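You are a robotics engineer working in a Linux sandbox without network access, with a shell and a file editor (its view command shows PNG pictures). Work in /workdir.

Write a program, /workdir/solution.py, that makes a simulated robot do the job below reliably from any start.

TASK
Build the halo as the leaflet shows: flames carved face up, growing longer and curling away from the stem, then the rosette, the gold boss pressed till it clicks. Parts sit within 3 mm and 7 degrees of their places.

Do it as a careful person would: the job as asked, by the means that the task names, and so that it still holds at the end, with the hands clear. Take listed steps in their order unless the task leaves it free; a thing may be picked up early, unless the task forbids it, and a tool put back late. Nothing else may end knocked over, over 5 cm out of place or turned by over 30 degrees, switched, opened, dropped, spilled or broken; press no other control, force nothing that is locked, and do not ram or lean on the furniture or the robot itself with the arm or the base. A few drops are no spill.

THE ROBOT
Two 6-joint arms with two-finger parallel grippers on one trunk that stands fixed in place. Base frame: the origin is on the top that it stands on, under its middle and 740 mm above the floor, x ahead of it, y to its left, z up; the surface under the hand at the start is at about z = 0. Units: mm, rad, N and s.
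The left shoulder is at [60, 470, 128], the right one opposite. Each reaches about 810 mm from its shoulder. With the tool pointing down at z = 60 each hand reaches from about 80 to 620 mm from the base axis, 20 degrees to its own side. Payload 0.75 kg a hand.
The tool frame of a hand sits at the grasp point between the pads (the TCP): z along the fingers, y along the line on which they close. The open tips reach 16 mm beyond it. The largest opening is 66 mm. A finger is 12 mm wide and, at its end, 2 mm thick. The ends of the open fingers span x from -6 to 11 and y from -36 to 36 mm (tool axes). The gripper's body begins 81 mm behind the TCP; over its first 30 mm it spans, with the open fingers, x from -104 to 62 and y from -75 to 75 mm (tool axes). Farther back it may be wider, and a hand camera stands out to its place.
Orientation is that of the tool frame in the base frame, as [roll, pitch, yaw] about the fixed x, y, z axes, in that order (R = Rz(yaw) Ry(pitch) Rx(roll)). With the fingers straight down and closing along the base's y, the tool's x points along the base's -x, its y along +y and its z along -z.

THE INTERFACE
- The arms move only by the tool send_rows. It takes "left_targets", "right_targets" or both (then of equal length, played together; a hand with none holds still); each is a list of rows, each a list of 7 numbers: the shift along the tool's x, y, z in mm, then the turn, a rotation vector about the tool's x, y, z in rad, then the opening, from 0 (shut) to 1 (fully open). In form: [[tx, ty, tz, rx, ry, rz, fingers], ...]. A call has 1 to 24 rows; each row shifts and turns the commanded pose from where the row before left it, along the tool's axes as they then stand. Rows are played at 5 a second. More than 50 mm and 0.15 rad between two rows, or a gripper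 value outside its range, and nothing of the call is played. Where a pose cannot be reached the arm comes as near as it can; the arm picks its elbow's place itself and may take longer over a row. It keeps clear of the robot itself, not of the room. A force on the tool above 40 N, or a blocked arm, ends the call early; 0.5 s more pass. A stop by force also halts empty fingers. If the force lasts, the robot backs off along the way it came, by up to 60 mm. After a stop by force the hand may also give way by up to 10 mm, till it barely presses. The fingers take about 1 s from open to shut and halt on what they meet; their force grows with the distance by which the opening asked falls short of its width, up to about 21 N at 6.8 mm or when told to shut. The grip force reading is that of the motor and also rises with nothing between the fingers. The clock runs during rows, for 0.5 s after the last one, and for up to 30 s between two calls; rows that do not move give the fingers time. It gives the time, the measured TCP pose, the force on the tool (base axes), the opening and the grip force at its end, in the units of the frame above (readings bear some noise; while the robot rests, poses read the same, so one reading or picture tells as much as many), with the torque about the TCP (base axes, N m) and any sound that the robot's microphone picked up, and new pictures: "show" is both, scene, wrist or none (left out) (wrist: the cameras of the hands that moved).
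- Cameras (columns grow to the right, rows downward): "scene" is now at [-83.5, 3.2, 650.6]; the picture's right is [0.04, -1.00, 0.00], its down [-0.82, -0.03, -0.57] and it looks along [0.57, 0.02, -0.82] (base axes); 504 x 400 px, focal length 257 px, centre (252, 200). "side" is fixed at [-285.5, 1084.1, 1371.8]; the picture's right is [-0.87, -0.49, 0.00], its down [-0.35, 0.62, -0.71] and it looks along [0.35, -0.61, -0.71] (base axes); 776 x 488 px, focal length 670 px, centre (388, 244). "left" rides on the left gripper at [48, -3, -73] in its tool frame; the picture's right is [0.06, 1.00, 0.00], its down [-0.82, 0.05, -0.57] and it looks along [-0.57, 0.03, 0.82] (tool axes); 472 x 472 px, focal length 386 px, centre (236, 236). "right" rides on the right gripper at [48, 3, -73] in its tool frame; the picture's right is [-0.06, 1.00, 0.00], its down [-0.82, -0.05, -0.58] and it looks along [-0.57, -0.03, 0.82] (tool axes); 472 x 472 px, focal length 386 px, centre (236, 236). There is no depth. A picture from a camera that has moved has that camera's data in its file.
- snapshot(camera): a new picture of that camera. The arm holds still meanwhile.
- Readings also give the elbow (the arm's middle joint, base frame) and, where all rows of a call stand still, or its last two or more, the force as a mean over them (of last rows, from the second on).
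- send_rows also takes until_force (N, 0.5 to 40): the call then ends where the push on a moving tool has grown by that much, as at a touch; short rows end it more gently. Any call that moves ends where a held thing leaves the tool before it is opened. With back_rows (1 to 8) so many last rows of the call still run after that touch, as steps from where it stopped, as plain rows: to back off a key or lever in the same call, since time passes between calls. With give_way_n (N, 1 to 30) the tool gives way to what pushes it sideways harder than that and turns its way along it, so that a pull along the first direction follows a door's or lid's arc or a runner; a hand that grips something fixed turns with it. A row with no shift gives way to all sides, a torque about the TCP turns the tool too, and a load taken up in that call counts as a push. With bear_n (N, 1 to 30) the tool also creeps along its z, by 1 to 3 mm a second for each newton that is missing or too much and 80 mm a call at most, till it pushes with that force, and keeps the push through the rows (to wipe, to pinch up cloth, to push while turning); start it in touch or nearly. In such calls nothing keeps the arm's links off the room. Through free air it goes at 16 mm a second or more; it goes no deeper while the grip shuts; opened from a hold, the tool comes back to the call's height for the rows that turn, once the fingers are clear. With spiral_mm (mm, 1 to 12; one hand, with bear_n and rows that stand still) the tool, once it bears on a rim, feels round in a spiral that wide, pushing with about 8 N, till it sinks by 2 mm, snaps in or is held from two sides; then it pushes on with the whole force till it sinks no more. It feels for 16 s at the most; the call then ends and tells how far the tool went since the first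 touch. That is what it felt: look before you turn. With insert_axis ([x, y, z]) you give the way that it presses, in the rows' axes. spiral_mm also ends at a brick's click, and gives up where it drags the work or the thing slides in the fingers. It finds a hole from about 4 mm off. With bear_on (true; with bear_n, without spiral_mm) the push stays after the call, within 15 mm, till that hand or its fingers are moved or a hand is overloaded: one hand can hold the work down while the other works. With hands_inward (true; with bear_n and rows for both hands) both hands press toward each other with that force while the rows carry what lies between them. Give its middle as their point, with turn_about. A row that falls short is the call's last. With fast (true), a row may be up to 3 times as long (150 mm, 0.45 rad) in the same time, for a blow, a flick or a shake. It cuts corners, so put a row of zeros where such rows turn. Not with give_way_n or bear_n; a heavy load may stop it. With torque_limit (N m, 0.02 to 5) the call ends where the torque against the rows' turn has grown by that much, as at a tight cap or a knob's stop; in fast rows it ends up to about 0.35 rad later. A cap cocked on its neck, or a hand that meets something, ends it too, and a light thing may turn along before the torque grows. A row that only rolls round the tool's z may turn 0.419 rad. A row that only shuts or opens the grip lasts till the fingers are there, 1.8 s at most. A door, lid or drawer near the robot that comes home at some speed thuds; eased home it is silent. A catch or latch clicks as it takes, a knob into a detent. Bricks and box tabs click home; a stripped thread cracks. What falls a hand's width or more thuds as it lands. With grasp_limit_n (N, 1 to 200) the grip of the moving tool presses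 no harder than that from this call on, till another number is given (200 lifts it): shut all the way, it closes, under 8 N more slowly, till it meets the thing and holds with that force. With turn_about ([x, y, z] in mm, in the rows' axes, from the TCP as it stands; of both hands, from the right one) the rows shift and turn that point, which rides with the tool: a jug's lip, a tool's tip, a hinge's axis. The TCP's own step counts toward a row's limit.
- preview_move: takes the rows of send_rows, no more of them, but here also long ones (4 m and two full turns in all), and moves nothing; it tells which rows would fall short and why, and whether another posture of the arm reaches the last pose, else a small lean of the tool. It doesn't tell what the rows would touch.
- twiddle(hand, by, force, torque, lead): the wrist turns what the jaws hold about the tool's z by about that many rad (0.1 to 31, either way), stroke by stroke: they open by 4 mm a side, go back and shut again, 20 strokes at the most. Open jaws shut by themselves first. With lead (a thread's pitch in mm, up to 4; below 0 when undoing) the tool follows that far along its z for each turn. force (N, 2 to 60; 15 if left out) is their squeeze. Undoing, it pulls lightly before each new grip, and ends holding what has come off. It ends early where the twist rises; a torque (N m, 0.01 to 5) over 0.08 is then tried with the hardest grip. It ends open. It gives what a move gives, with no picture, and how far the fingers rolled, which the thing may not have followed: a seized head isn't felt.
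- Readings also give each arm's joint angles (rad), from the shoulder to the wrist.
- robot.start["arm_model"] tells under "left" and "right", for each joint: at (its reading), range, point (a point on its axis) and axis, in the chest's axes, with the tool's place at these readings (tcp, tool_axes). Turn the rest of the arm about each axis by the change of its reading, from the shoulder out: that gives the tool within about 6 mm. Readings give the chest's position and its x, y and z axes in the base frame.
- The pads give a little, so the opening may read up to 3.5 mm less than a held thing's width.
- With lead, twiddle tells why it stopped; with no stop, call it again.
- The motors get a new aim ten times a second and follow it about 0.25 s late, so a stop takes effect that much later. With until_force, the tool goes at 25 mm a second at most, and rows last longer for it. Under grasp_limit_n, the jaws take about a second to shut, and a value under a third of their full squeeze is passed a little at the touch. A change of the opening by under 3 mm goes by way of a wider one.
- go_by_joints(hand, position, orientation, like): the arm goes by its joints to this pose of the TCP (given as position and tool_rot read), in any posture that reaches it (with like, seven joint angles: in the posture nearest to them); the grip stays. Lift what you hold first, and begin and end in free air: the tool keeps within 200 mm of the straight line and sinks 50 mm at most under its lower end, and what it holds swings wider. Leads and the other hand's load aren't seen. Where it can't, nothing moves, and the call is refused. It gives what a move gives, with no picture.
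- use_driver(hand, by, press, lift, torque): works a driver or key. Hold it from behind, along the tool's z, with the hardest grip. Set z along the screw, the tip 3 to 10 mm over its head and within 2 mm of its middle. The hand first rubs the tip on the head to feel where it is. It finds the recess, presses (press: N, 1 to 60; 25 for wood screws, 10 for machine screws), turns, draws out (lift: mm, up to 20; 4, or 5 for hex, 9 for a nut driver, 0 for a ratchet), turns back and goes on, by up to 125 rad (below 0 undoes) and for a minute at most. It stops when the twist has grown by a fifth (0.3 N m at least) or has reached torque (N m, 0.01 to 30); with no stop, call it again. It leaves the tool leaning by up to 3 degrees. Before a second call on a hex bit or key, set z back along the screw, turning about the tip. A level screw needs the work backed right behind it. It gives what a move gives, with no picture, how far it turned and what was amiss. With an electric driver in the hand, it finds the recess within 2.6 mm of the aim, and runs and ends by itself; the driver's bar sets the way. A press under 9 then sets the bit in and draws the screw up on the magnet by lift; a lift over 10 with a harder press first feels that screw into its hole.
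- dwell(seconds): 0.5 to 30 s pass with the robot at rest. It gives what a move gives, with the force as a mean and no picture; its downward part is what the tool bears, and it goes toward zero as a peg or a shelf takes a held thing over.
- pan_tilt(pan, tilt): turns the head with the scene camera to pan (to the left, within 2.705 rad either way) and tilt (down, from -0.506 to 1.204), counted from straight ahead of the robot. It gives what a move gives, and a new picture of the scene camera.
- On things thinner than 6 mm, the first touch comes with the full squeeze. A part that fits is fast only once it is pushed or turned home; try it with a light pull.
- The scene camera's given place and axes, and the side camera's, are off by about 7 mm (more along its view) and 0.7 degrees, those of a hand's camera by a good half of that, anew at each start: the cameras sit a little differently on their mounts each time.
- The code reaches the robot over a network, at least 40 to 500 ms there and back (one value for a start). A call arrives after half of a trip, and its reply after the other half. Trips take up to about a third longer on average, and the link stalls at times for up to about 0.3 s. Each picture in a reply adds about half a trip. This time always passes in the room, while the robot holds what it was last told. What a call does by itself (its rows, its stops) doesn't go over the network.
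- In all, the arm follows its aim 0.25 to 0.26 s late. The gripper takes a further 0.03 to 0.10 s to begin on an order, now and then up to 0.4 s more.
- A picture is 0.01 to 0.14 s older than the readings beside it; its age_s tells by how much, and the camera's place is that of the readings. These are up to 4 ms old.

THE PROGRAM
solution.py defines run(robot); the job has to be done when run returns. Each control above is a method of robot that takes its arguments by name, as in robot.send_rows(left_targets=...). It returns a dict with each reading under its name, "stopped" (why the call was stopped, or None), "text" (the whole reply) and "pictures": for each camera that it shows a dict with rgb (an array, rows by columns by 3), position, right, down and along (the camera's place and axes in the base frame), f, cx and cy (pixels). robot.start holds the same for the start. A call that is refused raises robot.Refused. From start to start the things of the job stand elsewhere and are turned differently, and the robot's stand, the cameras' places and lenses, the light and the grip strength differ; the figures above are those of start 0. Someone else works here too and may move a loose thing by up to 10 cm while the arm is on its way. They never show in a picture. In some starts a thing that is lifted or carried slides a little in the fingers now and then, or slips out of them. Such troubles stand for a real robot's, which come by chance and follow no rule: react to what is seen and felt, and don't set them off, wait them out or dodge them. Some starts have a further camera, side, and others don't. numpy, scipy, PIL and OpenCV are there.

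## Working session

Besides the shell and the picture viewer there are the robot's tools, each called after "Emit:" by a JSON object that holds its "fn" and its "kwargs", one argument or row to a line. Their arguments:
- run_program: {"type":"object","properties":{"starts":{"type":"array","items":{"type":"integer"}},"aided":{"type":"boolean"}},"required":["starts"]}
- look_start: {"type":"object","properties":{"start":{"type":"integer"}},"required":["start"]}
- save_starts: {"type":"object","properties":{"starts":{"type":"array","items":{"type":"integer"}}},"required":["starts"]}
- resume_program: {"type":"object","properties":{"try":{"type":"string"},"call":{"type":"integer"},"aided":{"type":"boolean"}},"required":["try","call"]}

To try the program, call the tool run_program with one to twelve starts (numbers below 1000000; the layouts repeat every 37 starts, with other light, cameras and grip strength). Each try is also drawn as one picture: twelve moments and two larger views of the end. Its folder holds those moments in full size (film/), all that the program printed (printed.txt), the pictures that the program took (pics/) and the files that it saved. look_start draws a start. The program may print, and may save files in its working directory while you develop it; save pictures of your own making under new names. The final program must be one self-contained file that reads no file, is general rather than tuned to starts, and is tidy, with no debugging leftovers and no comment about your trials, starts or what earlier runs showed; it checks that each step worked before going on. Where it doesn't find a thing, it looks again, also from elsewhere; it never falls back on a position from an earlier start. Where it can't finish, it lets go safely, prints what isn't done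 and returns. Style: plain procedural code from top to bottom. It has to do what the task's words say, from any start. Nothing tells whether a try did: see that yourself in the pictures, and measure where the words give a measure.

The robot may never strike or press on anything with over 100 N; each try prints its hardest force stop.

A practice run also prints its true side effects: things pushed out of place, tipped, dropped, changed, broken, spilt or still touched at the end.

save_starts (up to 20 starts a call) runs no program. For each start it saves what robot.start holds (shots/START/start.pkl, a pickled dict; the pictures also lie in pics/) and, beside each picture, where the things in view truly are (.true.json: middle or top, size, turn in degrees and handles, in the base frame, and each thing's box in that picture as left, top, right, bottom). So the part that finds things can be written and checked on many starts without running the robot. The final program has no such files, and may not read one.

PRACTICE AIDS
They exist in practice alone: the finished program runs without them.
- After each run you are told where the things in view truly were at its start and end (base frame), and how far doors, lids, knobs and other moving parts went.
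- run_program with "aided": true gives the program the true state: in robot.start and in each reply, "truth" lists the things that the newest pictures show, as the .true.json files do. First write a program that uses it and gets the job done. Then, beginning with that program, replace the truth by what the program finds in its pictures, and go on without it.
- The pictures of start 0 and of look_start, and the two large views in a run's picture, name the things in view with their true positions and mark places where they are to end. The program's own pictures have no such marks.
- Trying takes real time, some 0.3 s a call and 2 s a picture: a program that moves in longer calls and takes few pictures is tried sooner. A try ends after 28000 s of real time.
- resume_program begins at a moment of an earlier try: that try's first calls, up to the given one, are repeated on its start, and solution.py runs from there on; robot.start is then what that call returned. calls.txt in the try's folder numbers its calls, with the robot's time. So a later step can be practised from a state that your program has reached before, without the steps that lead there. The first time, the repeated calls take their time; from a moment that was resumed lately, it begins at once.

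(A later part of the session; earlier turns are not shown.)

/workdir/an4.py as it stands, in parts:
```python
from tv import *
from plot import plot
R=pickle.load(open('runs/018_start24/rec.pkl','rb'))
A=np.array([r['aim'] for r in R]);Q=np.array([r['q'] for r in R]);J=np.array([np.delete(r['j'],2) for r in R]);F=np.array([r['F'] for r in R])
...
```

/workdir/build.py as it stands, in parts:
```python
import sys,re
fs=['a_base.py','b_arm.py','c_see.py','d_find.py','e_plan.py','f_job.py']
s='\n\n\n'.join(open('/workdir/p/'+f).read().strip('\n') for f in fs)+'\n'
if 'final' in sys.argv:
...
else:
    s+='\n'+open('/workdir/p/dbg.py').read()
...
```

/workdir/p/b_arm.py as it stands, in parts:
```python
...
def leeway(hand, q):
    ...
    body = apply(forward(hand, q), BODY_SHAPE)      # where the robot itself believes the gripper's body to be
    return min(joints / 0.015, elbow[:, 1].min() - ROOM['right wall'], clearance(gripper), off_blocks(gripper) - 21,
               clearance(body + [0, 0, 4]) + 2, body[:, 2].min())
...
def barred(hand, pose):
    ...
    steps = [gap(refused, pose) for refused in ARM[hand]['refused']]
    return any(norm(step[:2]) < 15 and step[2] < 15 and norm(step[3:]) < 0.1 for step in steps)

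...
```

```bash
cd /workdir && cat > /tmp/e.py <<'E'
from ed import *
sub('b_arm.py',"step[2] < 15 and","step[2] > -15 and")
sub('b_arm.py',"off_blocks(gripper) - 21","off_blocks(gripper) - 18")
E
python3 /tmp/e.py && python3 build.py && python3 /tmp/an4.py | head -8
cat > eR.py <<'E'
def run(robot):
    dbg_load(robot,'/workdir/runs/043_start222/state210.pkl')
    for h in SIDE: ARM[h]['refused']=[]
    print(add('right medium flame'))
    for h in SIDE: park(h)
    dbg_end()
E
ls e*.py | tr '\n' ' '; sed -n 208,213p runs/043_start222/calls.txt; cat e10b.py | head -20
```

```text
0 right medium flame 191 [(19, [(0, 0)]), (19, [(0, 0)])]
10 right short flame 186 [(15, [(0, 0)]), (14, [(0, 0)])]
12 crown flame 183 [(10, [(0.4, 0)]), (10, [(0.4, 0)])]
14 crown flame 159 [(9, [(0.2, 0)]), (9, [(0.2, 0)])]
15 boss 153 [(21, [(0, 0)]), (20, [(0.2, 0)])]
16 left long flame 182 [(21, [(0, 0)]), (18, [(0.2, 0)])]
17 right long flame 179 [(7, [(0.4, 0)]), (7, [(0.4, 0)])]
24 left long flame 199 [(20, [(0, 0)]), (20, [(0, 0)])]
e1.py e10.py e10b.py e2.py e3.py e4.py e5.py e6.py e7.py e8.py e9.py eH.py eP.py eR.py eS.py eT.py ed.py exp1.py exp2.py exp3.py exp4.py exp5.py exp6.py exp7.py exp8.py exp9.py 208 732.2 s send_rows
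209 734.0 s send_rows
210 736.7 s send_rows
211 741.6 s send_rows
212 742.6 s pan_tilt
213 743.8 s go_by_joints
def run(robot):
    a,r,_=pickle.loads(b'\x80\x04\x95\xd8W\x00\x00\x00\x00\x00\x00}\x94(\x8c\x04left\x94}\x94(\x8c\x03aim\x94\x8c\x16numpy._core.multiarray\x94\x8c\x0c_reconstruct\x94\x93\x94\x8c\x05numpy\x94\x8c\x07ndarray\x94\x93\x94K\x00\x85\x94C\x01b\x94\x87\x94R\x94(K\x01K\x06\x85\x94h\x07\x8c\x05dtype\x94\x93\x94\x8c\x02f8\x94\x89\x88\x87\x94R\x94(K\x03\x8c\x01<\x94NNNJ\xff\xff\xff\xffJ\xff\xff\xff\xffK\x00t\x94b\x89C0\x00\x97=\xd4\xfc\xd5\xf3\xbf=\xd9\xe7x&o\xd2?\x8d\xb0C\xa6\xbaM\xfb?z}\x06\xd7\x88\xf0\xae?\xeeb\x8a\xd0Z\x81\xf2??\x99R\x81v\xaa\x06\xc0\x94t\x94b\x8c\x01q\x94h\x06h\tK\x00\x85\x94h\x0b\x87\x94R\x94(K\x01K\x06\x85\x94h\x13\x89C0\x90.\xf8\xc1\x18\xc4\xf3\xbf\xea\xec"\x19D\x8a\xd4?P\xbc-\xa7\x1cZ\xfb?A\xb4\x96\xfa\xe0j\xae?b\xa2\xb6d\xfc\x92\xf2?\xaf\xb4i\xaf\x04\x9e\x06\xc0\x94t\x94b\x8c\x04grip\x94G@E\xc0\x00\x00\x00\x00\x00\x8c\x04hold\x94N\x8c\x06parked\x94\x89\x8c\x0bcalibration\x94h\x06h\tK\x00\x85\x94h\x0b\x87\x94R\x94(K\x01K\x0c\x85\x94h\x13\x89C`N\x1d\x07\xc0\x92\xd3p?\xe5b\x87\xef\xf60\x87\xbf\t\xe52Q~iq?16D\x8cav\xaa\xbf\x8f0\x8f\xb9\xe7\x9c\xa1\xbf1e\xc1\x1aU=\x90?E\x002I\xfe\x93\xf7\xbf\xd7\xddT\xd9\x91k\x02@\x85\xd0\xba\x01\xe7\x00\x01\xc0n\xd4g\xf2\xd0U{\xbf4W\x14r>\x04+\xbf\xba\x97\x98\xb0\xdc}V?\x94t\x94b\x8c\x05mount\x94h\x06h\tK\x00\x85\x94h\x0b\x87\x94R\x94(K\x01K\x04K\x04\x86\x94h\x13\x89C\x80\xd6\x1e\xf2as\x89\xae?d\xf6\xe4W\xa9)\xea\xbf\x80\xf7\xcd\x16\x07T\xe2\xbf\x90\xed\n\xc8\xee\x99G@\x92\xed\x19 \x1d\xf2\xef?\xd0L\xb4\x07\xe4\x03\xa9?\'h\xa3\x0b\xdf\x8e\xa1?0t\x92\xbe\xb3\xea\x01\xc0\xd3\xc6\xb6\xf9\xd1T\x04\xbf\xc0\xdbs\xd6\xab\\\xe2\xbf\xb2\xd4\xce\xc9\xd14\xea?\x08\xb0\x93\xc7\x03\xf8Q\xc0\x00\x00\x00\x00\x00\x00\x00\x00\x00\x00\x00\x00\x00\x00\x00\x00\x00\x00\x00\x00\x00\x00\x00\x00\x00\x00\x00\x00\x00\x00\xf0?\x94t\x94b\x8c\x05grasp\x94h\x06h\tK\x00\x85\x94h\x0b\x87\x94R\x94(K\x01K\x04K\x04\x86\x94h\x13\x89C\x80\x00\x00\x00\x00\x00\x00\xf0\xbf\x00\x00\x00\x00\x00\x00\x00\x00\x00\x00\x00\x00\x00\x00\x00\x00\x00\x00\x00\x00\x00\x000@\x00\x00\x00\x00\x00\x00\x00\x00\x00\x00\x00\x00\x00\x00\xf0?\x00\x00\x00\x00\x00\x00\x00\x00333333\xf3\xbf\x00\x00\x00\x00\x00\x00\x00\x00\x00\x00\x00\x00\x00\x00\x00\x00\x00\x00\x00\x00\x00\x00\xf0\xbf\x00\x00\x00\x00\x00\x802@\x00\x00\x00\x00\x00\x00\x00\x00\x00\x00\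x00\x00\x00\x00\x00\x00\x00\x00\x00\x00\x00\x00\x00\x00\x00\x00\x00\x00\x00\x00\xf0?\x94t\x94b\x8c\x04part\x94\x8c\x11left medium flame\x94u\x8c\x05right\x94}\x94(h\x03h\x06h\tK\x00\x85\x94h\x0b\x87\x94R\x94(K\x01K\x06\x85\x94h\x13\x89C0\x92\x12\xf4\x16\'(\xb7?\xfe\xba\xa8\x8a\ni\xd5\xbfq\xa6\x03|\x9aN\xfe?\x95\xc0\xeb\xa9\xc7\x16n?\'\x8f\xc1\x8f\xc5\xd8\xf8?\xf9\x82\x10\xcf\x8a\xf4\xb2?\x94t\x94bh\x18h\x06h\tK\x00\x85\x94h\x0b\x87\x94R\x94(K\x01K\x06\x85\x94h\x13\x89C0\r\xa6\xc6,\x14 \xb6?n%\x83+\xffH\xd4\xbf~\x1a\x12\x83tX\xfe?\xd2\xdd\xba\xeb1Yu?}\xad\xb1\x8a2\xb2\xf8?\x96\xd1Y\x97\xd1_\xb3?\x94t\x94bh\x1fG@E\xe6fffffh Nh!\x88h"h\x06h\tK\x00\x85\x94h\x0b\x87\x94R\x94(K\x01K\x0c\x85\x94h\x13\x89C``\x98(\xad\x9b\x0f\x90\xbf\xf4\xf9\xdf2\xb1*{\xbf\x00|\xf1T\x1b\xea\x87?\xb7\xe7I4M\xe8i\xbf\xafRM\xf0{Q\x8f?\xdf\xf3\x88\x7fD\xd7T\xbf\xfd\xdfB}\xbc&\x15@\x0c\xd9\xeaV9 \x0e\xc0\xce8\xb8\xfdY\xff\x12@\xeb\x91v\rcUr\xbf\xa6\xf8\x1a\xff\x84\xff`?\x88\x98T\xd0]w1\xbf\x94t\x94bh)h\x06h\tK\x00\x85\x94h\x0b\x87\x94R\x94(K\x01K\x04K\x04\x86\x94h\x13\x89C\x80Y \x0c6\xc8(\xaf\xbf(w\x1fM\xb9&\xea\xbf\xd6E\xca\xee\xafU\xe2\xbfx\x08\xca\xe80\xcbG@\x1c\x8a\x84\xa8\xd9\xf0\xef?L\x10\xddx\xd1\xed\xa9\xbf\x1c#i;\x13e\xa1\xbf\x80\x9b\xe9\xa6C\x14\x0e@\x81I\x04\x96\xe2pT\xbf\x8f\x92\xf2\xe9\xaa^\xe2\xbfS\x08"!\xd83\xea?\x90\xf8\x94\xdc$GR\xc0\x00\x00\x00\x00\x00\x00\x00\x00\x00\x00\x00\x00\x00\x00\x00\x00\x00\x00\x00\x00\x00\x00\x00\x00\x00\x00\x00\x00\x00\x00\xf0?\x94t\x94bh0h\x06h\tK\x00\x85\x94h\x0b\x87\x94R\x94(K\x01K\x04K\x04\x86\x94h\x13\x89C\x80\x00\x00\x00\x00\x00\x00\xf0\xbf\x00\x00\x00\x00\x00\x00\x00\x00\x00\x00\x00\x00\x00\x00\x00\x00\x00\x00\x00\x00\x00\x000@\x00\x00\x00\x00\x00\x00\x00\x00\x00\x00\x00\x00\x00\x00\xf0?\x00\x00\x00\x00\x00\x00\x00\x00333333\xf3?\x00\x00\x00\x00\x00\x00\x00\x00\x00\x00\x00\x00\x00\x00\x00\x00\x00\x00\x00\x00\x00\x00\xf0\xbf\x00\x00\x00\x00\x00\x802@\x00\x00\x00\x00\x00\x00\x00\x00\x00\x00\x00\x00\x00\x00\x00\x00\x00\x00\x00\x00\x00\x00\x00\x00\x00\x00\x00\x00\x00\x00\xf0?\x94t\x94bh7\x8c\x10right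 long flame\x94uu}\x94(\x8c\x02at\x94}\x94(\x8c\x07rosette\x94h\x06h\tK\x00\x85\x94h\x0b\x87\x94R\x94(K\x01K\x04K\x04\x86\x94h\x13\x89C\x80\x99\xfe\xc7\x8aQv\xe9?\x91\x9a\xd2\xbf\xe4a\xe3\xbf\x00\x00\x00\x00\x00\x00\x00\x00\x95\xa0\x06\xce\x84Lj@\x91\x9a\xd2\xbf\xe4a\xe3?\x99\xfe\xc7\x8aQv\xe9?\x00\x00\x00\x00\x00\x00\x00\x00H\x81\xfc\xbc\t\x8af\xc0\x00\x00\x00\x00\x00\x00\x00\x00\x00\x00\x00\x00\x00\x00\x00\x00\x00\x00\x00\x00\x00\x00\xf0?\x00\x00\x00\x00\x00\x00\x00\x00\x00\x00\x00\x00\x00\x00\x00\x00\x00\x00\x00\x00\x00\x00\x00\x00\x00\x00\x00\x00\x00\x00\x00\x00\x00\x00\x00\x00\x00\x00\xf0?\x94t\x94b\x8c\x10left short flame\x94h\x06h\tK\x00\x85\x94h\x0b\x87\x94R\x94(K\x01K\x04K\x04\x86\x94h\x13\x89C\x80\xac39\xa7\x8b\x16\xef\xbf\xa7\x18U]\x06W\xce?\x00\x00\x00\x00\x00\x00\x00\x00\xa1j\xaf\nL\xcds@\xa7\x18U]\x06W\xce\xbf\xac39\xa7\x8b\x16\xef\xbf\x00\x00\x00\x00\x00\x00\x00\x00\x8en\x06\x941,d\xc0\x00\x00\x00\x00\x00\x00\x00\x00\x00\x00\x00\x00\x00\x00\x00\x00\x00\x00\x00\x00\x00\x00\xf0?\x00\x00\x00\x00\x00\x00\x00\x00\x00\x00\x00\x00\x00\x00\x00\x00\x00\x00\x00\x00\x00\x00\x00\x00\x00\x00\x00\x00\x00\x00\x00\x00\x00\x00\x00\x00\x00\x00\xf0?\x94t\x94b\x8c\x10right tiny flame\x94h\x06h\tK\x00\x85\x94h\x0b\x87\x94R\x94(K\x01K\x04K\x04\x86\x94h\x13\x89C\x80\xa9*\x0e~\x18\xa7\xc4\xbfl?\x02\xc2\xa9\x94\xef?\x00\x00\x00\x00\x00\x00\x00\x00\xc8\x0e\x82.9\x86{@l?\x02\xc2\xa9\x94\xef\xbf\xa9*\x0e~\x18\xa7\xc4\xbf\x00\x00\x00\x00\x00\x00\x00\x00\xc7\xa4\xbc\xec#.a\xc0\x00\x00\x00\x00\x00\x00\x00\x00\x00\x00\x00\x00\x00\x00\x00\x00\x00\x00\x00\x00\x00\x00\xf0?\x00\x00\x00\x00\x00\x00\x00\x00\x00\x00\x00\x00\x00\x00\x00\x00\x00\x00\x00\x00\x00\x00\x00\x00\x00\x00\x00\x00\x00\x00\x00\x00\x00\x00\x00\x00\x00\x00\xf0?\x94t\x94b\x8c\x04boss\x94h\x06h\tK\x00\x85\x94h\x0b\x87\x94R\x94(K\x01K\x04K\x04\x86\x94h\x13\x89C\x80\x01\xd0\\\xe5\xbb\xd3\xef?$\x9f$\xb1\xbd\x93\xba\xbf\x00\x00\x00\x00\x00\x00\x00\x00\xf3\x95\xa9\x95\xc2\xeb|@$\x9f$\xb1\xbd\x93\xba?\x01\xd0\\\xe5\xbb\xd3\xef?\x00\x00\x00\x00\x00\x00\x00\x000\xbb0B(\x01\x1f@\x00\x00\x00\x00\x00\x00\x00\x00\x00\x00\x00\x00\x00\x00\x00\x00\x00\x00\x00\x00\x00\x00\xf0?\x00\x00\x00\x00\x00\x00\x00\x00\x00\x00\x00\x00\x00\x00\x00\x00\x00\x00\x00\x00\x00\x00\x00\x00\x00\x00\x00\x00\x00\x00\x00\x00\x00\x00\x00\x00\x00\x00\xf0?\x94t\x94b\x8c\x11right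 short flame\x94h\x06h\tK\x00\x85\x94h\x0b\x87\x94R\x94(K\x01K\x04K\x04\x86\x94h\x13\x89C\x80LA@F\xce\xc3\xef\xbfv\x81\xb7E\x17\xfa\xbe\xbf\x00\x00\x00\x00\x00\x00\x00\x00y\x9f\xf6\x16\xd1Bv@v\x81\xb7E\x17\xfa\xbe?LA@F\xce\xc3\xef\xbf\x00\x00\x00\x00\x00\x00\x00\x00\xe9\x01c&\xa8\xe7^@\x00\x00\x00\x00\x00\x00\x00\x00\x00\x00\x00\x00\x00\x00\x00\x00\x00\x00\x00\x00\x00\x00\xf0?\x00\x00\x00\x00\x00\x00\x00\x00\x00\x00\x00\x00\x00\x00\x00\x00\x00\x00\x00\x00\x00\x00\x00\x00\x00\x00\x00\x00\x00\x00\x00\x00\x00\x00\x00\x00\x00\x00\xf0?\x94t\x94b\x8c\x0fleft tiny flame\x94h\x06h\tK\x00\x85\x94h\x0b\x87\x94R\x94(K\x01K\x04K\x04\x86\x94h\x13\x89C\x80X\x07Ob.\xa4\xef?d\xbc\xb1\x9cS\x1c\xc3\xbf\x00\x00\x00\x00\x00\x00\x00\x00\x0bu\x1a\xb7M\xfd{@d\xbc\xb1\x9cS\x1c\xc3?X\x07Ob.\xa4\xef?\x00\x00\x00\x00\x00\x00\x00\x00G\rM\x92\x970b@\x00\x00\x00\x00\x00\x00\x00\x00\x00\x00\x00\x00\x00\x00\x00\x00\x00\x00\x00\x00\x00\x00\xf0?\x00\x00\x00\x00\x00\x00\x00\x00\x00\x00\x00\x00\x00\x00\x00\x00\x00\x00\x00\x00\x00\x00\x00\x00\x00\x00\x00\x00\x00\x00\x00\x00\x00\x00\x00\x00\x00\x00\xf0?\x94t\x94b\x8c\x12right medium flame\x94h\x06h\tK\x00\x85\x94h\x0b\x87\x94R\x94(K\x01K\x04K\x04\x86\x94h\x13\x89C\x80\x88\x90\x81\xcb\xfc\xea\xe4?$\'\xee\xebn7\xe8\xbf\x00\x00\x00\x00\x00\x00\x00\x00\x04\xb6\x9d\xc0\xd7\x9ec@$\'\xee\xebn7\xe8?\x88\x90\x81\xcb\xfc\xea\xe4?\x00\x00\x00\x00\x00\x00\x00\x00{4pKw\x08t@\x00\x00\x00\x00\x00\x00\x00\x00\x00\x00\x00\x00\x00\x00\x00\x00\x00\x00\x00\x00\x00\x00\xf0?\x00\x00\x00\x00\x00\x00\x00\x00\x00\x00\x00\x00\x00\x00\x00\x00\x00\x00\x00\x00\x00\x00\x00\x00\x00\x00\x00\x00\x00\x00\x00\x00\x00\x00\x00\x00\x00\x00\xf0?\x94t\x94b\x8c\x04disc\x94h\x06h\tK\x00\x85\x94h\x0b\x87\x94R\x94(K\x01K\x04K\x04\x86\x94h\x13\x89C\x80j\'T]\xec|\xee?{\xb3\xd5\xb0\xc2p\xd3\xbf\x00\x00\x00\x00\x00\x00\x00\x00\xb03\xdb\xd0^\xe0h@{\xb3\xd5\xb0\xc2p\xd3?j\'T]\xec|\xee?\x00\x00\x00\x00\x00\x00\x00\x00P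 \x1f_\x90\xd7\x00\xc0\x00\x00\x00\x00\x00\x00\x00\x00\x00\x00\x00\x00\x00\x00\x00\x00\x00\x00\x00\x00\x00\x00\xf0?\x00\xd8\xed\x19\xccz\xb4\xbf\x00\x00\x00\x00\x00\x00\x00\x00\x00\x00\x00\x00\x00\x00\x00\x00\x00\x00\x00\x00\x00\x00\x00\x00\x00\x00\x00\x00\x00\x00\xf0?\x94t\x94b\x8c\x0bcrown flame\x94h\x06h\tK\x00\x85\x94h\x0b\x87\x94R\x94(K\x01K\x04K\x04\x86\x94h\x13\x89C\x80j\'T]\xec|\xee?{\xb3\xd5\xb0\xc2p\xd3\xbf\x00\x00\x00\x00\x00\x00\x00\x00GsYf$Up@{\xb3\xd5\xb0\xc2p\xd3?j\'T]\xec|\xee?\x00\x00\x00\x00\x00\x00\x00\x00\xc5\x15\xd0\x80\xae\xc21@\x00\x00\x00\x00\x00\x00\x00\x00\x00\x00\x00\x00\x00\x00\x00\x00\x00\x00\x00\x00\x00\x00\xf0?\x00\xd8\xed\x19\xccz\xb4\xbf\x00\x00\x00\x00\x00\x00\x00\x00\x00\x00\x00\x00\x00\x00\x00\x00\x00\x00\x00\x00\x00\x00\x00\x00\x00\x00\x00\x00\x00\x00\xf0?\x94t\x94b\x8c\x0fleft long flame\x94h\x06h\tK\x00\x85\x94h\x0b\x87\x94R\x94(K\x01K\x04K\x04\x86\x94h\x13\x89C\x80)n\xf7\xaf\xae\xf3\xe2?\xc6\xf1\xe8\xbe\xc2\xc8\xe9\xbf\x00\x00\x00\x00\x00\x00\x00\x00\xa2i\xcf\xd7\xd2\xb7m@\xc6\xf1\xe8\xbe\xc2\xc8\xe9?)n\xf7\xaf\xae\xf3\xe2?\x00\x00\x00\x00\x00\x00\x00\x00\xa5~\x8a\xfb\xadKI@\x00\x00\x00\x00\x00\x00\x00\x00\x00\x00\x00\x00\x00\x00\x00\x00\x00\x00\x00\x00\x00\x00\xf0?\x00\xd8\xed\x19\xccz\xb4\xbf\x00\x00\x00\x00\x00\x00\x00\x00\x00\x00\x00\x00\x00\x00\x00\x00\x00\x00\x00\x00\x00\x00\x00\x00\x00\x00\x00\x00\x00\x00\xf0?\x94t\x94bhYh\x06h\tK\x00\x85\x94h\x0b\x87\x94R\x94(K\x01K\x04K\x04\x86\x94h\x13\x89C\x80m\xde\xe1\xe4\xf2`\xee?\x81 \xa2+\xf4\x1c\xd4?\x00\x00\x00\x00\x00\x00\x00\x00\xf5\xa6C\xa2\x91Qp@\x82 \xa2+\xf4\x1c\xd4\xbfm\xde\xe1\xe4\xf2`\xee?\x00\x00\x00\x00\x00\x00\x00\x00v\x90\xad[\x88\xa86\xc0\x00\x00\x00\x00\x00\x00\x00\x00\x00\x00\x00\x00\x00\x00\x00\x00\x00\x00\x00\x00\x00\x00\xf0?\x00\xd8\xed\x19\xccz\xb4\xbf\x00\x00\x00\x00\x00\x00\x00\x00\x00\x00\x00\x00\x00\x00\x00\x00\x00\x00\x00\x00\x00\x00\x00\x00\x00\x00\x00\x00\x00\x00\xf0?\x94t\x94bh8h\x06h\tK\x00\x85\x94h\x0b\x87\x94R\x94(K\x01K\x04K\x04\x86\x94h\x13\x89C\x80\x00\xdbpW\xc0\xa1v?]\xd4\xbb\xfc\xdf\xff\xef\xbf\x00\x00\x00\x00\x00\x00\x00\x00\xf3\xe0\x87\x0f\xef\xebh@]\xd4\xbb\xfc\xdf\xff\xef?\xee\xdapW\xc0\xa1v?\x00\x00\x00\x00\x00\x00\x00\x00\xcb\x97\xb7v\x99\xa5O@\x00\x00\x00\x00\x00\x00\x00\x00\x00\x00\x00\x00\x00\x00\x00\x00\x00\x00\x00\x00\x00\x00\xf0?\x00\xd8\xed\x19\xccz\xb4\xbf\x00\x00\x00\x00\x00\x00\x00\x00\x00\x00\x00\x00\x00\x00\x00\x00\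x00\x00\x00\x00\x00\x00\x00\x00\x00\x00\x00\x00\x00\x00\xf0?\x94t\x94bu\x8c\x04last\x94}\x94(h\x8eh\x06h\tK\x00\x85\x94h\x0b\x87\x94R\x94(K\x01K\x04K\x04\x86\x94h\x13\x89C\x80\x05N\xcd\x06\xb1\xc3\xef?\x0b$\x13\xd4\x95\x01\xbf?\x00\x00\x00\x00\x00\x00\x00\x00\xee\x98"\xf5\xc7nt@\x0b$\x13\xd4\x95\x01\xbf\xbf\x05N\xcd\x06\xb1\xc3\xef?\x00\x00\x00\x00\x00\x00\x00\x00\xac\xd3/\x96\xc4,\x1c\xc0\x00\x00\x00\x00\x00\x00\x00\x00\x00\x00\x00\x00\x00\x00\x00\x00\x00\x00\x00\x00\x00\x00\xf0?\x00\x00\x00\x00\x00\x00\x00\x00\x00\x00\x00\x00\x00\x00\x00\x00\x00\x00\x00\x00\x00\x00\x00\x00\x00\x00\x00\x00\x00\x00\x00\x00\x00\x00\x00\x00\x00\x00\xf0?\x94t\x94bh\x95h\x06h\tK\x00\x85\x94h\x0b\x87\x94R\x94(K\x01K\x04K\x04\x86\x94h\x13\x89C\x80*\xf0.\x98\x04W\xee?^\xbe\xae`0S\xd4\xbfAAnd6\x95\x8d?9\xbe\xf5\xac\x86%p@\xf7\xeb)u\xf6P\xd4?\x8cbO3\xc6W\xee?\xf8\x0b<>-l\x86?\x14\xe9\x07=9\xf00@o\x87\xec\xa2\xfd\x95\x91\xbf\xf3P\xe1\x9c\xac\xbcw\xbf\x10\x89\x0f~\xa7\xfe\xef?lIr\xe1\xbb\xd5\x11@\x00\x00\x00\x00\x00\x00\x00\x00\x00\x00\x00\x00\x00\x00\x00\x00\x00\x00\x00\x00\x00\x00\x00\x00\x00\x00\x00\x00\x00\x00\xf0?\x94t\x94bh\x9ch\x06h\tK\x00\x85\x94h\x0b\x87\x94R\x94(K\x01K\x04K\x04\x86\x94h\x13\x89C\x80\x9c/\x1f\x80\x0cu\xe2?\xe7\xfe\xe6\xbb\xee#\xea\xbf<|\x7f\xbf\xe3\x91l\xbf\x01\xff\xe1\xf5\x0fbm@9S\x115\xf1#\xea?Y\x8dB"\xd5t\xe2?!\xc0f[\xcc z?\x00aS\xf9\x97\xe3I@\xaf\x00Oo\x9a5j\xbfq\xf1\xe7\x0eU\xbdz\xbf<\xc6\x00\x94\xc8\xff\xef? yR\xf8\x0e\x8f\xee?\x00\x00\x00\x00\x00\x00\x00\x00\x00\x00\x00\x00\x00\x00\x00\x00\x00\x00\x00\x00\x00\x00\x00\x00\x00\x00\x00\x00\x00\x00\xf0?\x94t\x94bhYh\x06h\tK\x00\x85\x94h\x0b\x87\x94R\x94(K\x01K\x04K\x04\x86\x94h\x13\x89C\x80\x89\xed\x9c\xbe\x89n\xee?\xb0j(1\x1d\xca\xd3?r2\xd7\xa9M\xda*?\xfb\x85\xbc\xef;Bp@\xb9\x8dd&{\xc9\xd3\xbf\xc5l\x1e\xab\xa5m\xee?Y\xd3\xdb\x19\x8c\x1c\x8f\xbfZ\xfd<\x1e!\xb03\xc0\xd5\x99\xcf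 \xb9\tt\xbf\x01\xde\x08\x04\x06u\x8d?C\x0e\xe1\xf5\r\xff\xef?\x80\xed\x9c\xefU\x00\xec?\x00\x00\x00\x00\x00\x00\x00\x00\x00\x00\x00\x00\x00\x00\x00\x00\x00\x00\x00\x00\x00\x00\x00\x00\x00\x00\x00\x00\x00\x00\xf0?\x94t\x94bh8h\x06h\tK\x00\x85\x94h\x0b\x87\x94R\x94(K\x01K\x04K\x04\x86\x94h\x13\x89C\x80\xcb4|.9\'\x95\xbfgU\x0e[<\xfe\xef\xbf\x0b}\xc6<\x9dE`?F\xccB\xf9C\xb8h@\xe0\x9d\x02\xbf7\xfe\xef?k\xd6O\x87\xaf%\x95\xbf@\xdc7$\xeb\xffg?\xe8\xd7\xa0?\xda\xeaO@4e/\xa2\x91\xa8g\xbf\x8eL\x82$\xa0\xc3`?\x99\x9b\xf2\xdc\xf2\xff\xef?\xf0\xa8z\xbb\xa5\xa9\xf2?\x00\x00\x00\x00\x00\x00\x00\x00\x00\x00\x00\x00\x00\x00\x00\x00\x00\x00\x00\x00\x00\x00\x00\x00\x00\x00\x00\x00\x00\x00\xf0?\x94t\x94bu\x8c\x06fitted\x94]\x94(h\x95h\x9chYh8e\x8c\x06strays\x94]\x94(h\x06h\tK\x00\x85\x94h\x0b\x87\x94R\x94(K\x01K\x03\x85\x94h\x13\x89C\x18Q/\x8c8q|\x81@\xdb\xc7\x93\x87J\x10u\xc0\x00\x00\x00\x00\x00\x00\x1c@\x94t\x94bh\x04\x8c\x06scalar\x94\x93\x94h\x13C\x08t\xd2\x0fZ:\xbe/@\x94\x86\x94R\x94\x86\x94h\x06h\tK\x00\x85\x94h\x0b\x87\x94R\x94(K\x01K\x03\x85\x94h\x13\x89C\x18\xcb\x19Os\xe2\xc4o@\xfb\x03\xac\xdc\xcf,|@\x00\x00\x00\x00\x00\x00\x1c@\x94t\x94bh\xdah\x13C\x08)h\xeb\xef e2@\x94\x86\x94R\x94\x86\x94e\x8c\tsightings\x94]\x94((h9h\x06h\tK\x00\x85\x94h\x0b\x87\x94R\x94(K\x01K\x06\x85\x94h\x13\x89C0\xb0Ac\x0b\xef^\xf1?t\xec\x13 D \xde?\xb1*Y.\xec\xa0\xf1?\xb7\xed7\x9a\xe6If\xbf\xde3\xba/\xa8\xb4\xfa?\xfc4\x< truncated 43057 characters >\x00\x00\x00\x00\x00 |@\x00\x00\x00\x00\x00P|@\x00\x00\x00\x00\x00\x80|@\x00\x00\x00\x00\x00\xb0|@\x00\x00\x00\x00\x00\xe0|@\x00\x00\x00\x00\x00\x10}@\x00\x00\x00\x00\x00@}@\x00\x00\x00\x00\x00p}@\x00\x00\x00\x00\x00\xa0}@\x00\x00\x00\x00\x00\xd0}@\x00\x00\x00\x00\x00\x00~@\x00\x00\x00\x00\x000~@\x00\x00\x00\x00\x00`~@\x00\x00\x00\x00\x00\x90~@\x00\x00\x00\x00\x00\xc0~@\x00\x00\x00\x00\x00\xf0~@\x00\x00\x00\x00\x00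 \x7f@\x00\x00\x00\x00\x00P\x7f@\x00\x00\x00\x00\x00\x80\x7f@\x00\x00\x00\x00\x00\xb0\x7f@\x00\x00\x00\x00\x00\xe0\x7f@\x00\x00\x00\x00\x00\x08\x80@\x00\x00\x00\x00\x00 \x80@\x00\x00\x00\x00\x008\x80@\x00\x00\x00\x00\x00P\x80@\x00\x00\x00\x00\x00h\x80@\x00\x00\x00\x00\x00\x80\x80@\x00\x00\x00\x00\x00\x98\x80@\x00\x00\x00\x00\x00\xb0\x80@\x00\x00\x00\x00\x00\xc8\x80@\x00\x00\x00\x00\x00\xe0\x80@\x00\x00\x00\x00\x00\xf8\x80@\x00\x00\x00\x00\x00\x10\x81@\x00\x00\x00\x00\x00(\x81@\x00\x00\x00\x00\x00@\x81@\x00\x00\x00\x00\x00X\x81@\x00\x00\x00\x00\x00p\x81@\x00\x00\x00\x00\x00\x88\x81@\x00\x00\x00\x00\x00\xa0\x81@\x00\x00\x00\x00\x00\xb8\x81@\x00\x00\x00\x00\x00\xd0\x81@\x00\x00\x00\x00\x00\xe8\x81@\x00\x00\x00\x00\x00\x00\x82@\x00\x00\x00\x00\x00\x18\x82@\x00\x00\x00\x00\x000\x82@\x00\x00\x00\x00\x00H\x82@\x00\x00\x00\x00\x00`\x82@\x00\x00\x00\x00\x00x\x82@\x00\x00\x00\x00\x00\x90\x82@\x00\x00\x00\x00\x00\xa8\x82@\x94t\x94bh\x06h\tK\x00\x85\x94h\x0b\x87\x94R\x94(K\x01M\xb8\x01\x85\x94h\x13\x89B\xc0\r\x00\x00\x00\x00\x00\x00\x00@\x87@\x00\x00\x00\x00\x00@\x87@\x00\x00\x00\x00\x00@\x87@\x00\x00\x00\x00\x00@\x87@\x00\x00\x00\x00\x00@\x87@\x00\x00\x00\x00\x00@\x87@\x00\x00\x00\x00\x00@\x87@\x00\x00\x00\x00\x00@\x87@\x00\x00\x00\x00\x00@\x87@\x00\x00\x00\x00\x00@\x87@\x00\x00\x00\x00\x00@\x87@\x00\x00\x00\x00\x00@\x87@\x00\x00\x00\x00\x00@\x87@\x00\x00\x00\x00\x00@\x87@\x00\x00\x00\x00\x00@\x87@\x00\x00\x00\x00\x00@\x87@\x00\x00\x00\x00\x00@\x87@\x00\x00\x00\x00\x00@\x87@\x00\x00\x00\x00\x00@\x87@\x00\x00\x00\x00\x00@\x87@\x00\x00\x00\x00\x00@\x87@\x00\x00\x00\x00\x00@\x87@\x00\x00\x00\x00\x00@\x87@\x00\x00\x00\x00\x00@\x87@\x00\x00\x00\x00\x00@\x87@\x00\x00\x00\x00\x00@\x87@\x00\x00\x00\x00\x00@\x87@\x00\x00\x00\x00\x00@\x87@\x00\x00\x00\x00\x00@\x87@\x00\x00\x00\x00\x00@\x87@\x00\x00\x00\x00\x00@\x87@\x00\x00\x00\x00\x00@\x87@\x00\x00\x00\x00\x00@\x87@\x00\x00\x00\x00\x00@\x87@\x00\x00\x00\x00\x00@\x87@\x00\x00\x00\x00\x00@\x87@\x00\x00\x00\x00\x00@\x87@\x00\x00\x00\x00\x00@\x87@\x00\x00\x00\x00\x00@\x87@\x00\x00\x00\x00\x00@\x87@\x00\x00\x00\x00\x00@\x87@\x00\x00\x00\x00\x00\xb0\x86@\x00\x00\x00\x00\x00\xb0\x86@\x00\x00\x00\x00\x00\xb0\x86@\x00\x00\x00\x00\x00\xb0\x86@\x00\x00\x00\x00\x00\xb0\x86@\x00\x00\x00\x00\x00\xb0\x86@\x00\x00\x00\x00\x00\xb0\x86@\x00\x00\x00\x00\x00\xb0\x86@\x00\x00\x00\x00\x00\xb0\x86@\x00\x00\x00\x00\x00\xb0\x86@\x00\x00\x00\x00\x00\xb0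\x86@\x00\x00\x00\x00\x00\xb0\x86@\x00\x00\x00\x00\x00\xb0\x86@\x00\x00\x00\x00\x00\xb0\x86@\x00\x00\x00\x00\x00\xb0\x86@\x00\x00\x00\x00\x00\xb0\x86@\x00\x00\x00\x00\x00\xb0\x86@\x00\x00\x00\x00\x00\xb0\x86@\x00\x00\x00\x00\x00\xb0\x86@\x00\x00\x00\x00\x00\xb0\x86@\x00\x00\x00\x00\x00\xb0\x86@\x00\x00\x00\x00\x00\xb0\x86@\x00\x00\x00\x00\x00\xb0\x86@\x00\x00\x00\x00\x00\xc8\x86@\x00\x00\x00\x00\x00\xc8\x86@\x00\x00\x00\x00\x00\xc8\x86@\x00\x00\x00\x00\x00\xc8\x86@\x00\x00\x00\x00\x00\xc8\x86@\x00\x00\x00\x00\x00\xc8\x86@\x00\x00\x00\x00\x00\xc8\x86@\x00\x00\x00\x00\x00\xc8\x86@\x00\x00\x00\x00\x00\xc8\x86@\x00\x00\x00\x00\x00\xc8\x86@\x00\x00\x00\x00\x00\xc8\x86@\x00\x00\x00\x00\x00\xc8\x86@\x00\x00\x00\x00\x00\xc8\x86@\x00\x00\x00\x00\x00\xc8\x86@\x00\x00\x00\x00\x00\xc8\x86@\x00\x00\x00\x00\x00\xc8\x86@\x00\x00\x00\x00\x00\xc8\x86@\x00\x00\x00\x00\x00\xc8\x86@\x00\x00\x00\x00\x00\xc8\x86@\x00\x00\x00\x00\x00\xc8\x86@\x00\x00\x00\x00\x00\xc8\x86@\x00\x00\x00\x00\x00\xc8\x86@\x00\x00\x00\x00\x00\xc8\x86@\x00\x00\x00\x00\x00\xc8\x86@\x00\x00\x00\x00\x00\xc8\x86@\x00\x00\x00\x00\x00\xc8\x86@\x00\x00\x00\x00\x00\xc8\x86@\x00\x00\x00\x00\x00\xc8\x86@\x00\x00\x00\x00\x00\xc8\x86@\x00\x00\x00\x00\x00\xc8\x86@\x00\x00\x00\x00\x00\xc8\x86@\x00\x00\x00\x00\x00\xc8\x86@\x00\x00\x00\x00\x00\xc8\x86@\x00\x00\x00\x00\x00\xc8\x86@\x00\x00\x00\x00\x00\xc8\x86@\x00\x00\x00\x00\x00\xc8\x86@\x00\x00\x00\x00\x00\xc8\x86@\x00\x00\x00\x00\x00\xc8\x86@\x00\x00\x00\x00\x00\xc8\x86@\x00\x00\x00\x00\x00\xc8\x86@\x00\x00\x00\x00\x00\xc8\x86@\x00\x00\x00\x00\x00\xc8\x86@\x00\x00\x00\x00\x00\xc8\x86@\x00\x00\x00\x00\x00\xc8\x86@\x00\x00\x00\x00\x00\xc8\x86@\x00\x00\x00\x00\x00\xc8\x86@\x00\x00\x00\x00\x00\xc8\x86@\x00\x00\x00\x00\x00\xc8\x86@\x00\x00\x00\x00\x00\xc8\x86@\x00\x00\x00\x00\x00\xc8\x86@\x00\x00\x00\x00\x00\xc8\x86@\x00\x00\x00\x00\x00\xc8\x86@\x00\x00\x00\x00\x00\xc8\x86@\x00\x00\x00\x00\x00\xc8\x86@\x00\x00\x00\x00\x00\xc8\x86@\x00\x00\x00\x00\x00\xc8\x86@\x00\x00\x00\x00\x00\xc8\x86@\x00\x00\x00\x00\x00\xc8\x86@\x00\x00\x00\x00\x00\xc8\x86@\x00\x00\x00\x00\x00\xc8\x86@\x00\x00\x00\x00\x00\xc8\x86@\x00\x00\x00\x00\x00\xc8\x86@\x00\x00\x00\x00\x00\xc8\x86@\x00\x00\x00\x00\x00\xc8\x86@\x00\x00\x00\x00\x00\xc8\x86@\x00\x00\x00\x00\x00\xc8\x86@\x00\x00\x00\x00\x00\xc8\x86@\x00\x00\x00\x00\x00\xc8\x86@\x00\x00\x00\x00\x00\xc8\x86@\x00\x00\x00\x00\x00\xc8\x86@\x00\x00\x00\x00\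x00\xc8\x86@\x00\x00\x00\x00\x00\xc8\x86@\x00\x00\x00\x00\x00\xc8\x86@\x00\x00\x00\x00\x00\xc8\x86@\x00\x00\x00\x00\x00\xc8\x86@\x00\x00\x00\x00\x00\xc8\x86@\x00\x00\x00\x00\x00\xc8\x86@\x00\x00\x00\x00\x00\xc8\x86@\x00\x00\x00\x00\x00\xc8\x86@\x00\x00\x00\x00\x00\xc8\x86@\x00\x00\x00\x00\x00\xe0\x86@\x00\x00\x00\x00\x00\xe0\x86@\x00\x00\x00\x00\x00\xe0\x86@\x00\x00\x00\x00\x00\xe0\x86@\x00\x00\x00\x00\x00\xe0\x86@\x00\x00\x00\x00\x00\xe0\x86@\x00\x00\x00\x00\x00\xe0\x86@\x00\x00\x00\x00\x00\xe0\x86@\x00\x00\x00\x00\x00@\x87@\x00\x00\x00\x00\x00@\x87@\x00\x00\x00\x00\x00@\x87@\x00\x00\x00\x00\x00@\x87@\x00\x00\x00\x00\x00@\x87@\x00\x00\x00\x00\x00@\x87@\x00\x00\x00\x00\x00@\x87@\x00\x00\x00\x00\x00@\x87@\x00\x00\x00\x00\x00@\x87@\x00\x00\x00\x00\x00\xb0\x7f@\x00\x00\x00\x00\x00\xb0\x7f@\x00\x00\x00\x00\x00\xb0\x7f@\x00\x00\x00\x00\x00\xb0\x7f@\x00\x00\x00\x00\x00\xb0\x7f@\x00\x00\x00\x00\x00\xb0\x7f@\x00\x00\x00\x00\x00\xb0\x7f@\x00\x00\x00\x00\x00\xb0\x7f@\x00\x00\x00\x00\x00\xb0\x7f@\x00\x00\x00\x00\x00\xb0\x7f@\x00\x00\x00\x00\x00\xb0\x7f@\x00\x00\x00\x00\x00\xb0\x7f@\x00\x00\x00\x00\x00\xb0\x7f@\x00\x00\x00\x00\x00\xb0\x7f@\x00\x00\x00\x00\x00\xb0\x7f@\x00\x00\x00\x00\x00\xb0\x7f@\x00\x00\x00\x00\x00\xb0\x7f@\x00\x00\x00\x00\x00\xb0\x7f@\x00\x00\x00\x00\x00\xb0\x7f@\x00\x00\x00\x00\x00\xb0\x7f@\x00\x00\x00\x00\x00\xb0\x7f@\x00\x00\x00\x00\x00\xb0\x7f@\x00\x00\x00\x00\x00\xb0\x7f@\x00\x00\x00\x00\x00\xb0\x7f@\x00\x00\x00\x00\x00\xb0\x7f@\x00\x00\x00\x00\x00\xb0\x7f@\x00\x00\x00\x00\x00\xb0\x7f@\x00\x00\x00\x00\x00\xb0\x7f@\x00\x00\x00\x00\x00\xb0\x7f@\x00\x00\x00\x00\x00\xb0\x7f@\x00\x00\x00\x00\x00\xb0\x7f@\x00\x00\x00\x00\x00\xb0\x7f@\x00\x00\x00\x00\x00\xb0\x7f@\x00\x00\x00\x00\x00\xb0\x7f@\x00\x00\x00\x00\x00\xb0\x7f@\x00\x00\x00\x00\x00\xb0\x7f@\x00\x00\x00\x00\x00\xb0\x7f@\x00\x00\x00\x00\x00\xb0\x7f@\x00\x00\x00\x00\x00\xb0\x7f@\x00\x00\x00\x00\x00\xb0\x7f@\x00\x00\x00\x00\x00\xb0\x7f@\x00\x00\x00\x00\x00\xb0\x7f@\x00\x00\x00\x00\x00\xb0\x7f@\x00\x00\x00\x00\x00\xb0\x7f@\x00\x00\x00\x00\x00\xb0\x7f@\x00\x00\x00\x00\x00\xb0\x7f@\x00\x00\x00\x00\x00\xb0\x7f@\x00\x00\x00\x00\x00\xb0\x7f@\x00\x00\x00\x00\x00\xb0\x7f@\x00\x00\x00\x00\x00\xb0\x7f@\x00\x00\x00\x00\x00\xb0\x7f@\x00\x00\x00\x00\x00\xb0\x7f@\x00\x00\x00\x00\x00\xb0\x7f@\x00\x00\x00\x00\x00\xb0\x7f@\x00\x00\x00\x00\x00\xb0\x7f@\x00\x00\x00\x00\x00\xb0\x7f@\x00\x00\x00\x00\x00\xb0\x7f@\x00\x00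\x00\x00\x00\xb0\x7f@\x00\x00\x00\x00\x00\xb0\x7f@\x00\x00\x00\x00\x00\xb0\x7f@\x00\x00\x00\x00\x00\xb0\x7f@\x00\x00\x00\x00\x00\xb0\x7f@\x00\x00\x00\x00\x00\xb0\x7f@\x00\x00\x00\x00\x00\xb0\x7f@\x00\x00\x00\x00\x00\xb0\x7f@\x00\x00\x00\x00\x00\xb0\x7f@\x00\x00\x00\x00\x00\xb0\x7f@\x00\x00\x00\x00\x00\xb0\x7f@\x00\x00\x00\x00\x00\xb0\x7f@\x00\x00\x00\x00\x00\xb0\x7f@\x00\x00\x00\x00\x00\xb0\x7f@\x00\x00\x00\x00\x00\xb0\x7f@\x00\x00\x00\x00\x00\xb0\x7f@\x00\x00\x00\x00\x00\xb0\x7f@\x00\x00\x00\x00\x00\xb0\x7f@\x00\x00\x00\x00\x00\xb0\x7f@\x00\x00\x00\x00\x00\xb0\x7f@\x00\x00\x00\x00\x00\xb0\x7f@\x00\x00\x00\x00\x00\xb0\x7f@\x00\x00\x00\x00\x00\xb0\x7f@\x00\x00\x00\x00\x00\xb0\x7f@\x00\x00\x00\x00\x00\xb0\x7f@\x00\x00\x00\x00\x00\xb0\x7f@\x00\x00\x00\x00\x00\xb0\x7f@\x00\x00\x00\x00\x00\xb0\x7f@\x00\x00\x00\x00\x00\xb0\x7f@\x00\x00\x00\x00\x00\xb0\x7f@\x00\x00\x00\x00\x00\xb0\x7f@\x00\x00\x00\x00\x00\xb0\x7f@\x00\x00\x00\x00\x00\xb0\x7f@\x00\x00\x00\x00\x00\xb0\x7f@\x00\x00\x00\x00\x00\xb0\x7f@\x00\x00\x00\x00\x00\xb0\x7f@\x00\x00\x00\x00\x00\xb0\x7f@\x00\x00\x00\x00\x00\xb0\x7f@\x00\x00\x00\x00\x00\xb0\x7f@\x00\x00\x00\x00\x00\xb0\x7f@\x00\x00\x00\x00\x00\xb0\x7f@\x00\x00\x00\x00\x00\xb0\x7f@\x00\x00\x00\x00\x00\xb0\x7f@\x00\x00\x00\x00\x00\xb0\x7f@\x00\x00\x00\x00\x00\xb0\x7f@\x00\x00\x00\x00\x00\xb0\x7f@\x00\x00\x00\x00\x00\xb0\x7f@\x00\x00\x00\x00\x00\xb0\x7f@\x00\x00\x00\x00\x00\xb0\x7f@\x00\x00\x00\x00\x00\xb0\x7f@\x00\x00\x00\x00\x00\xb0\x7f@\x00\x00\x00\x00\x00\xb0\x7f@\x00\x00\x00\x00\x00\xb0\x7f@\x00\x00\x00\x00\x00\xb0\x7f@\x00\x00\x00\x00\x00\xb0\x7f@\x00\x00\x00\x00\x00\xb0\x7f@\x00\x00\x00\x00\x00\xb0\x7f@\x00\x00\x00\x00\x00\xb0\x7f@\x00\x00\x00\x00\x00\xb0\x7f@\x00\x00\x00\x00\x00\xb0\x7f@\x00\x00\x00\x00\x00\xb0\x7f@\x00\x00\x00\x00\x00\xb0\x7f@\x00\x00\x00\x00\x00\xb0\x7f@\x00\x00\x00\x00\x00\xb0\x7f@\x00\x00\x00\x00\x00\xb0\x7f@\x00\x00\x00\x00\x00\xb0\x7f@\x00\x00\x00\x00\x00\xb0\x7f@\x00\x00\x00\x00\x00\xb0\x7f@\x00\x00\x00\x00\x00\xb0\x7f@\x00\x00\x00\x00\x00\xb0\x7f@\x00\x00\x00\x00\x00\xb0\x7f@\x00\x00\x00\x00\x00\xb0\x7f@\x00\x00\x00\x00\x00\xb0\x7f@\x00\x00\x00\x00\x00\xb0\x7f@\x00\x00\x00\x00\x00\xb0\x7f@\x00\x00\x00\x00\x00\xb0\x7f@\x00\x00\x00\x00\x00\xb0\x7f@\x00\x00\x00\x00\x00\xb0\x7f@\x00\x00\x00\x00\x00\xb0\x7f@\x00\x00\x00\x00\x00\xb0\x7f@\x00\x00\x00\x00\x00\xb0\x7f@\x00\x00\x00\x00\x00\xb0\x7f@\x00\x00\x00\x00\x00\xb0\x7f@\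x00\x00\x00\x00\x00\xe0\x7f@\x00\x00\x00\x00\x00\xe0\x7f@\x00\x00\x00\x00\x00\xe0\x7f@\x00\x00\x00\x00\x00\xe0\x7f@\x00\x00\x00\x00\x00\xe0\x7f@\x00\x00\x00\x00\x00\xe0\x7f@\x00\x00\x00\x00\x00\xe0\x7f@\x00\x00\x00\x00\x00\xe0\x7f@\x00\x00\x00\x00\x00\xe0\x7f@\x00\x00\x00\x00\x00\xe0\x7f@\x00\x00\x00\x00\x00\xe0\x7f@\x00\x00\x00\x00\x00@\x87@\x00\x00\x00\x00\x00@\x87@\x00\x00\x00\x00\x00@\x87@\x00\x00\x00\x00\x00@\x87@\x00\x00\x00\x00\x00@\x87@\x00\x00\x00\x00\x00@\x87@\x00\x00\x00\x00\x00@\x87@\x00\x00\x00\x00\x00@\x87@\x00\x00\x00\x00\x00(\x87@\x00\x00\x00\x00\x00(\x87@\x00\x00\x00\x00\x00(\x87@\x00\x00\x00\x00\x00(\x87@\x00\x00\x00\x00\x00(\x87@\x00\x00\x00\x00\x00(\x87@\x00\x00\x00\x00\x00(\x87@\x00\x00\x00\x00\x00(\x87@\x00\x00\x00\x00\x00(\x87@\x00\x00\x00\x00\x00(\x87@\x00\x00\x00\x00\x00(\x87@\x00\x00\x00\x00\x00(\x87@\x00\x00\x00\x00\x00(\x87@\x00\x00\x00\x00\x00(\x87@\x00\x00\x00\x00\x00(\x87@\x00\x00\x00\x00\x00(\x87@\x00\x00\x00\x00\x00(\x87@\x00\x00\x00\x00\x00(\x87@\x00\x00\x00\x00\x00(\x87@\x00\x00\x00\x00\x00(\x87@\x00\x00\x00\x00\x00(\x87@\x00\x00\x00\x00\x00(\x87@\x00\x00\x00\x00\x00(\x87@\x00\x00\x00\x00\x00(\x87@\x00\x00\x00\x00\x00(\x87@\x00\x00\x00\x00\x00(\x87@\x00\x00\x00\x00\x00(\x87@\x00\x00\x00\x00\x00(\x87@\x00\x00\x00\x00\x00(\x87@\x00\x00\x00\x00\x00(\x87@\x00\x00\x00\x00\x00(\x87@\x00\x00\x00\x00\x00(\x87@\x00\x00\x00\x00\x00(\x87@\x00\x00\x00\x00\x00(\x87@\x00\x00\x00\x00\x00(\x87@\x00\x00\x00\x00\x00(\x87@\x00\x00\x00\x00\x00(\x87@\x00\x00\x00\x00\x00(\x87@\x00\x00\x00\x00\x00(\x87@\x00\x00\x00\x00\x00(\x87@\x00\x00\x00\x00\x00(\x87@\x00\x00\x00\x00\x00(\x87@\x00\x00\x00\x00\x00(\x87@\x00\x00\x00\x00\x00(\x87@\x00\x00\x00\x00\x00(\x87@\x00\x00\x00\x00\x00(\x87@\x00\x00\x00\x00\x00(\x87@\x00\x00\x00\x00\x00(\x87@\x00\x00\x00\x00\x00(\x87@\x00\x00\x00\x00\x00(\x87@\x00\x00\x00\x00\x00(\x87@\x00\x00\x00\x00\x00(\x87@\x00\x00\x00\x00\x00(\x87@\x00\x00\x00\x00\x00(\x87@\x00\x00\x00\x00\x00(\x87@\x00\x00\x00\x00\x00(\x87@\x00\x00\x00\x00\x00@\x87@\x00\x00\x00\x00\x00@\x87@\x00\x00\x00\x00\x00@\x87@\x00\x00\x00\x00\x00@\x87@\x00\x00\x00\x00\x00@\x87@\x00\x00\x00\x00\x00@\x87@\x00\x00\x00\x00\x00@\x87@\x00\x00\x00\x00\x00@\x87@\x00\x00\x00\x00\x00@\x87@\x00\x00\x00\x00\x00@\x87@\x00\x00\x00\x00\x00@\x87@\x00\x00\x00\x00\x00@\x87@\x00\x00\x00\x00\x00@\x87@\x00\x00\x00\x00\x00@\x87@\x00\x00\x00\x00\x00@\x87@\x00\x00\x00\x00\x00@\x87@\x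00\x00\x00\x00\x00@\x87@\x00\x00\x00\x00\x00@\x87@\x00\x00\x00\x00\x00@\x87@\x00\x00\x00\x00\x00@\x87@\x00\x00\x00\x00\x00@\x87@\x00\x00\x00\x00\x00@\x87@\x00\x00\x00\x00\x00@\x87@\x00\x00\x00\x00\x00@\x87@\x00\x00\x00\x00\x00@\x87@\x00\x00\x00\x00\x00@\x87@\x00\x00\x00\x00\x00@\x87@\x00\x00\x00\x00\x00@\x87@\x00\x00\x00\x00\x00@\x87@\x00\x00\x00\x00\x00@\x87@\x00\x00\x00\x00\x00@\x87@\x00\x00\x00\x00\x00@\x87@\x00\x00\x00\x00\x00@\x87@\x00\x00\x00\x00\x00@\x87@\x00\x00\x00\x00\x00@\x87@\x00\x00\x00\x00\x00@\x87@\x00\x00\x00\x00\x00@\x87@\x00\x00\x00\x00\x00@\x87@\x00\x00\x00\x00\x00@\x87@\x00\x00\x00\x00\x00@\x87@\x00\x00\x00\x00\x00@\x87@\x00\x00\x00\x00\x00@\x87@\x00\x00\x00\x00\x00@\x87@\x00\x00\x00\x00\x00@\x87@\x00\x00\x00\x00\x00@\x87@\x00\x00\x00\x00\x00@\x87@\x00\x00\x00\x00\x00@\x87@\x00\x00\x00\x00\x00@\x87@\x00\x00\x00\x00\x00@\x87@\x00\x00\x00\x00\x00@\x87@\x00\x00\x00\x00\x00@\x87@\x00\x00\x00\x00\x00@\x87@\x00\x00\x00\x00\x00@\x87@\x00\x00\x00\x00\x00@\x87@\x00\x00\x00\x00\x00@\x87@\x00\x00\x00\x00\x00@\x87@\x00\x00\x00\x00\x00@\x87@\x00\x00\x00\x00\x00@\x87@\x00\x00\x00\x00\x00@\x87@\x00\x00\x00\x00\x00@\x87@\x00\x00\x00\x00\x00@\x87@\x00\x00\x00\x00\x00@\x87@\x00\x00\x00\x00\x00@\x87@\x00\x00\x00\x00\x00@\x87@\x94t\x94b\x86\x94\x8c\x04site\x94h\x06h\tK\x00\x85\x94h\x0b\x87\x94R\x94(K\x01K\x04K\x04\x86\x94h\x13\x89C\x80-\xc9\xde\t\xe1j\xee?_\x90\x91\'\x91\xe0\xd3\xbf\x00\x00\x00\x00\x00\x00\x00\x00c\xadw&\xa5\x81h@_\x90\x91\'\x91\xe0\xd3?-\xc9\xde\t\xe1j\xee?\x00\x00\x00\x00\x00\x00\x00\x006\x8e\xdf\xfbv`\xfe\xbf\x00\x00\x00\x00\x00\x00\x00\x00\x00\x00\x00\x00\x00\x00\x00\x00\x00\x00\x00\x00\x00\x00\xf0?\x00\x00\x00\x00\x00\x00\x00\x00\x00\x00\x00\x00\x00\x00\x00\x00\x00\x00\x00\x00\x00\x00\x00\x00\x00\x00\x00\x00\x00\x00\x00\x00\x00\x00\x00\x00\x00\x00\xf0?\x94t\x94buK\xb6\x87\x94.');ARM.update(a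);ROOM.update(r,robot=robot,reply=robot.start)
    name='right medium flame';hand='left'
    print(robot.start['text'])
    q=inverse(hand,read_pose(robot.start,hand));print(q.round(2).tolist())
    P=forward(hand,q)
    for dz in (10,20,30):
        print(dz,robot.preview_move(left_targets=[twist(inv(P)@lifted(P,-dz)).tolist()+[0.86]])['text'])
    for a in np.arange(-3,3.2,.5):
      for r in (150,170,190,210):
        T=frame(SHOULDER[hand]*[1,1,0]+r*np.array([np.cos(-.92),np.sin(-.92),0])+[0,0,1])@rz(-.92+a)@DOWN@inv(TIP)
        t=robot.preview_move(left_targets=[twist(inv(P)@T).tolist()+[0.86]])['text']
        print('%.1f'%a,r,allowed(hand,joints_for(hand,T),2),inverse(hand,T).round(2).tolist(),t[:200].replace('\n',' '))
```

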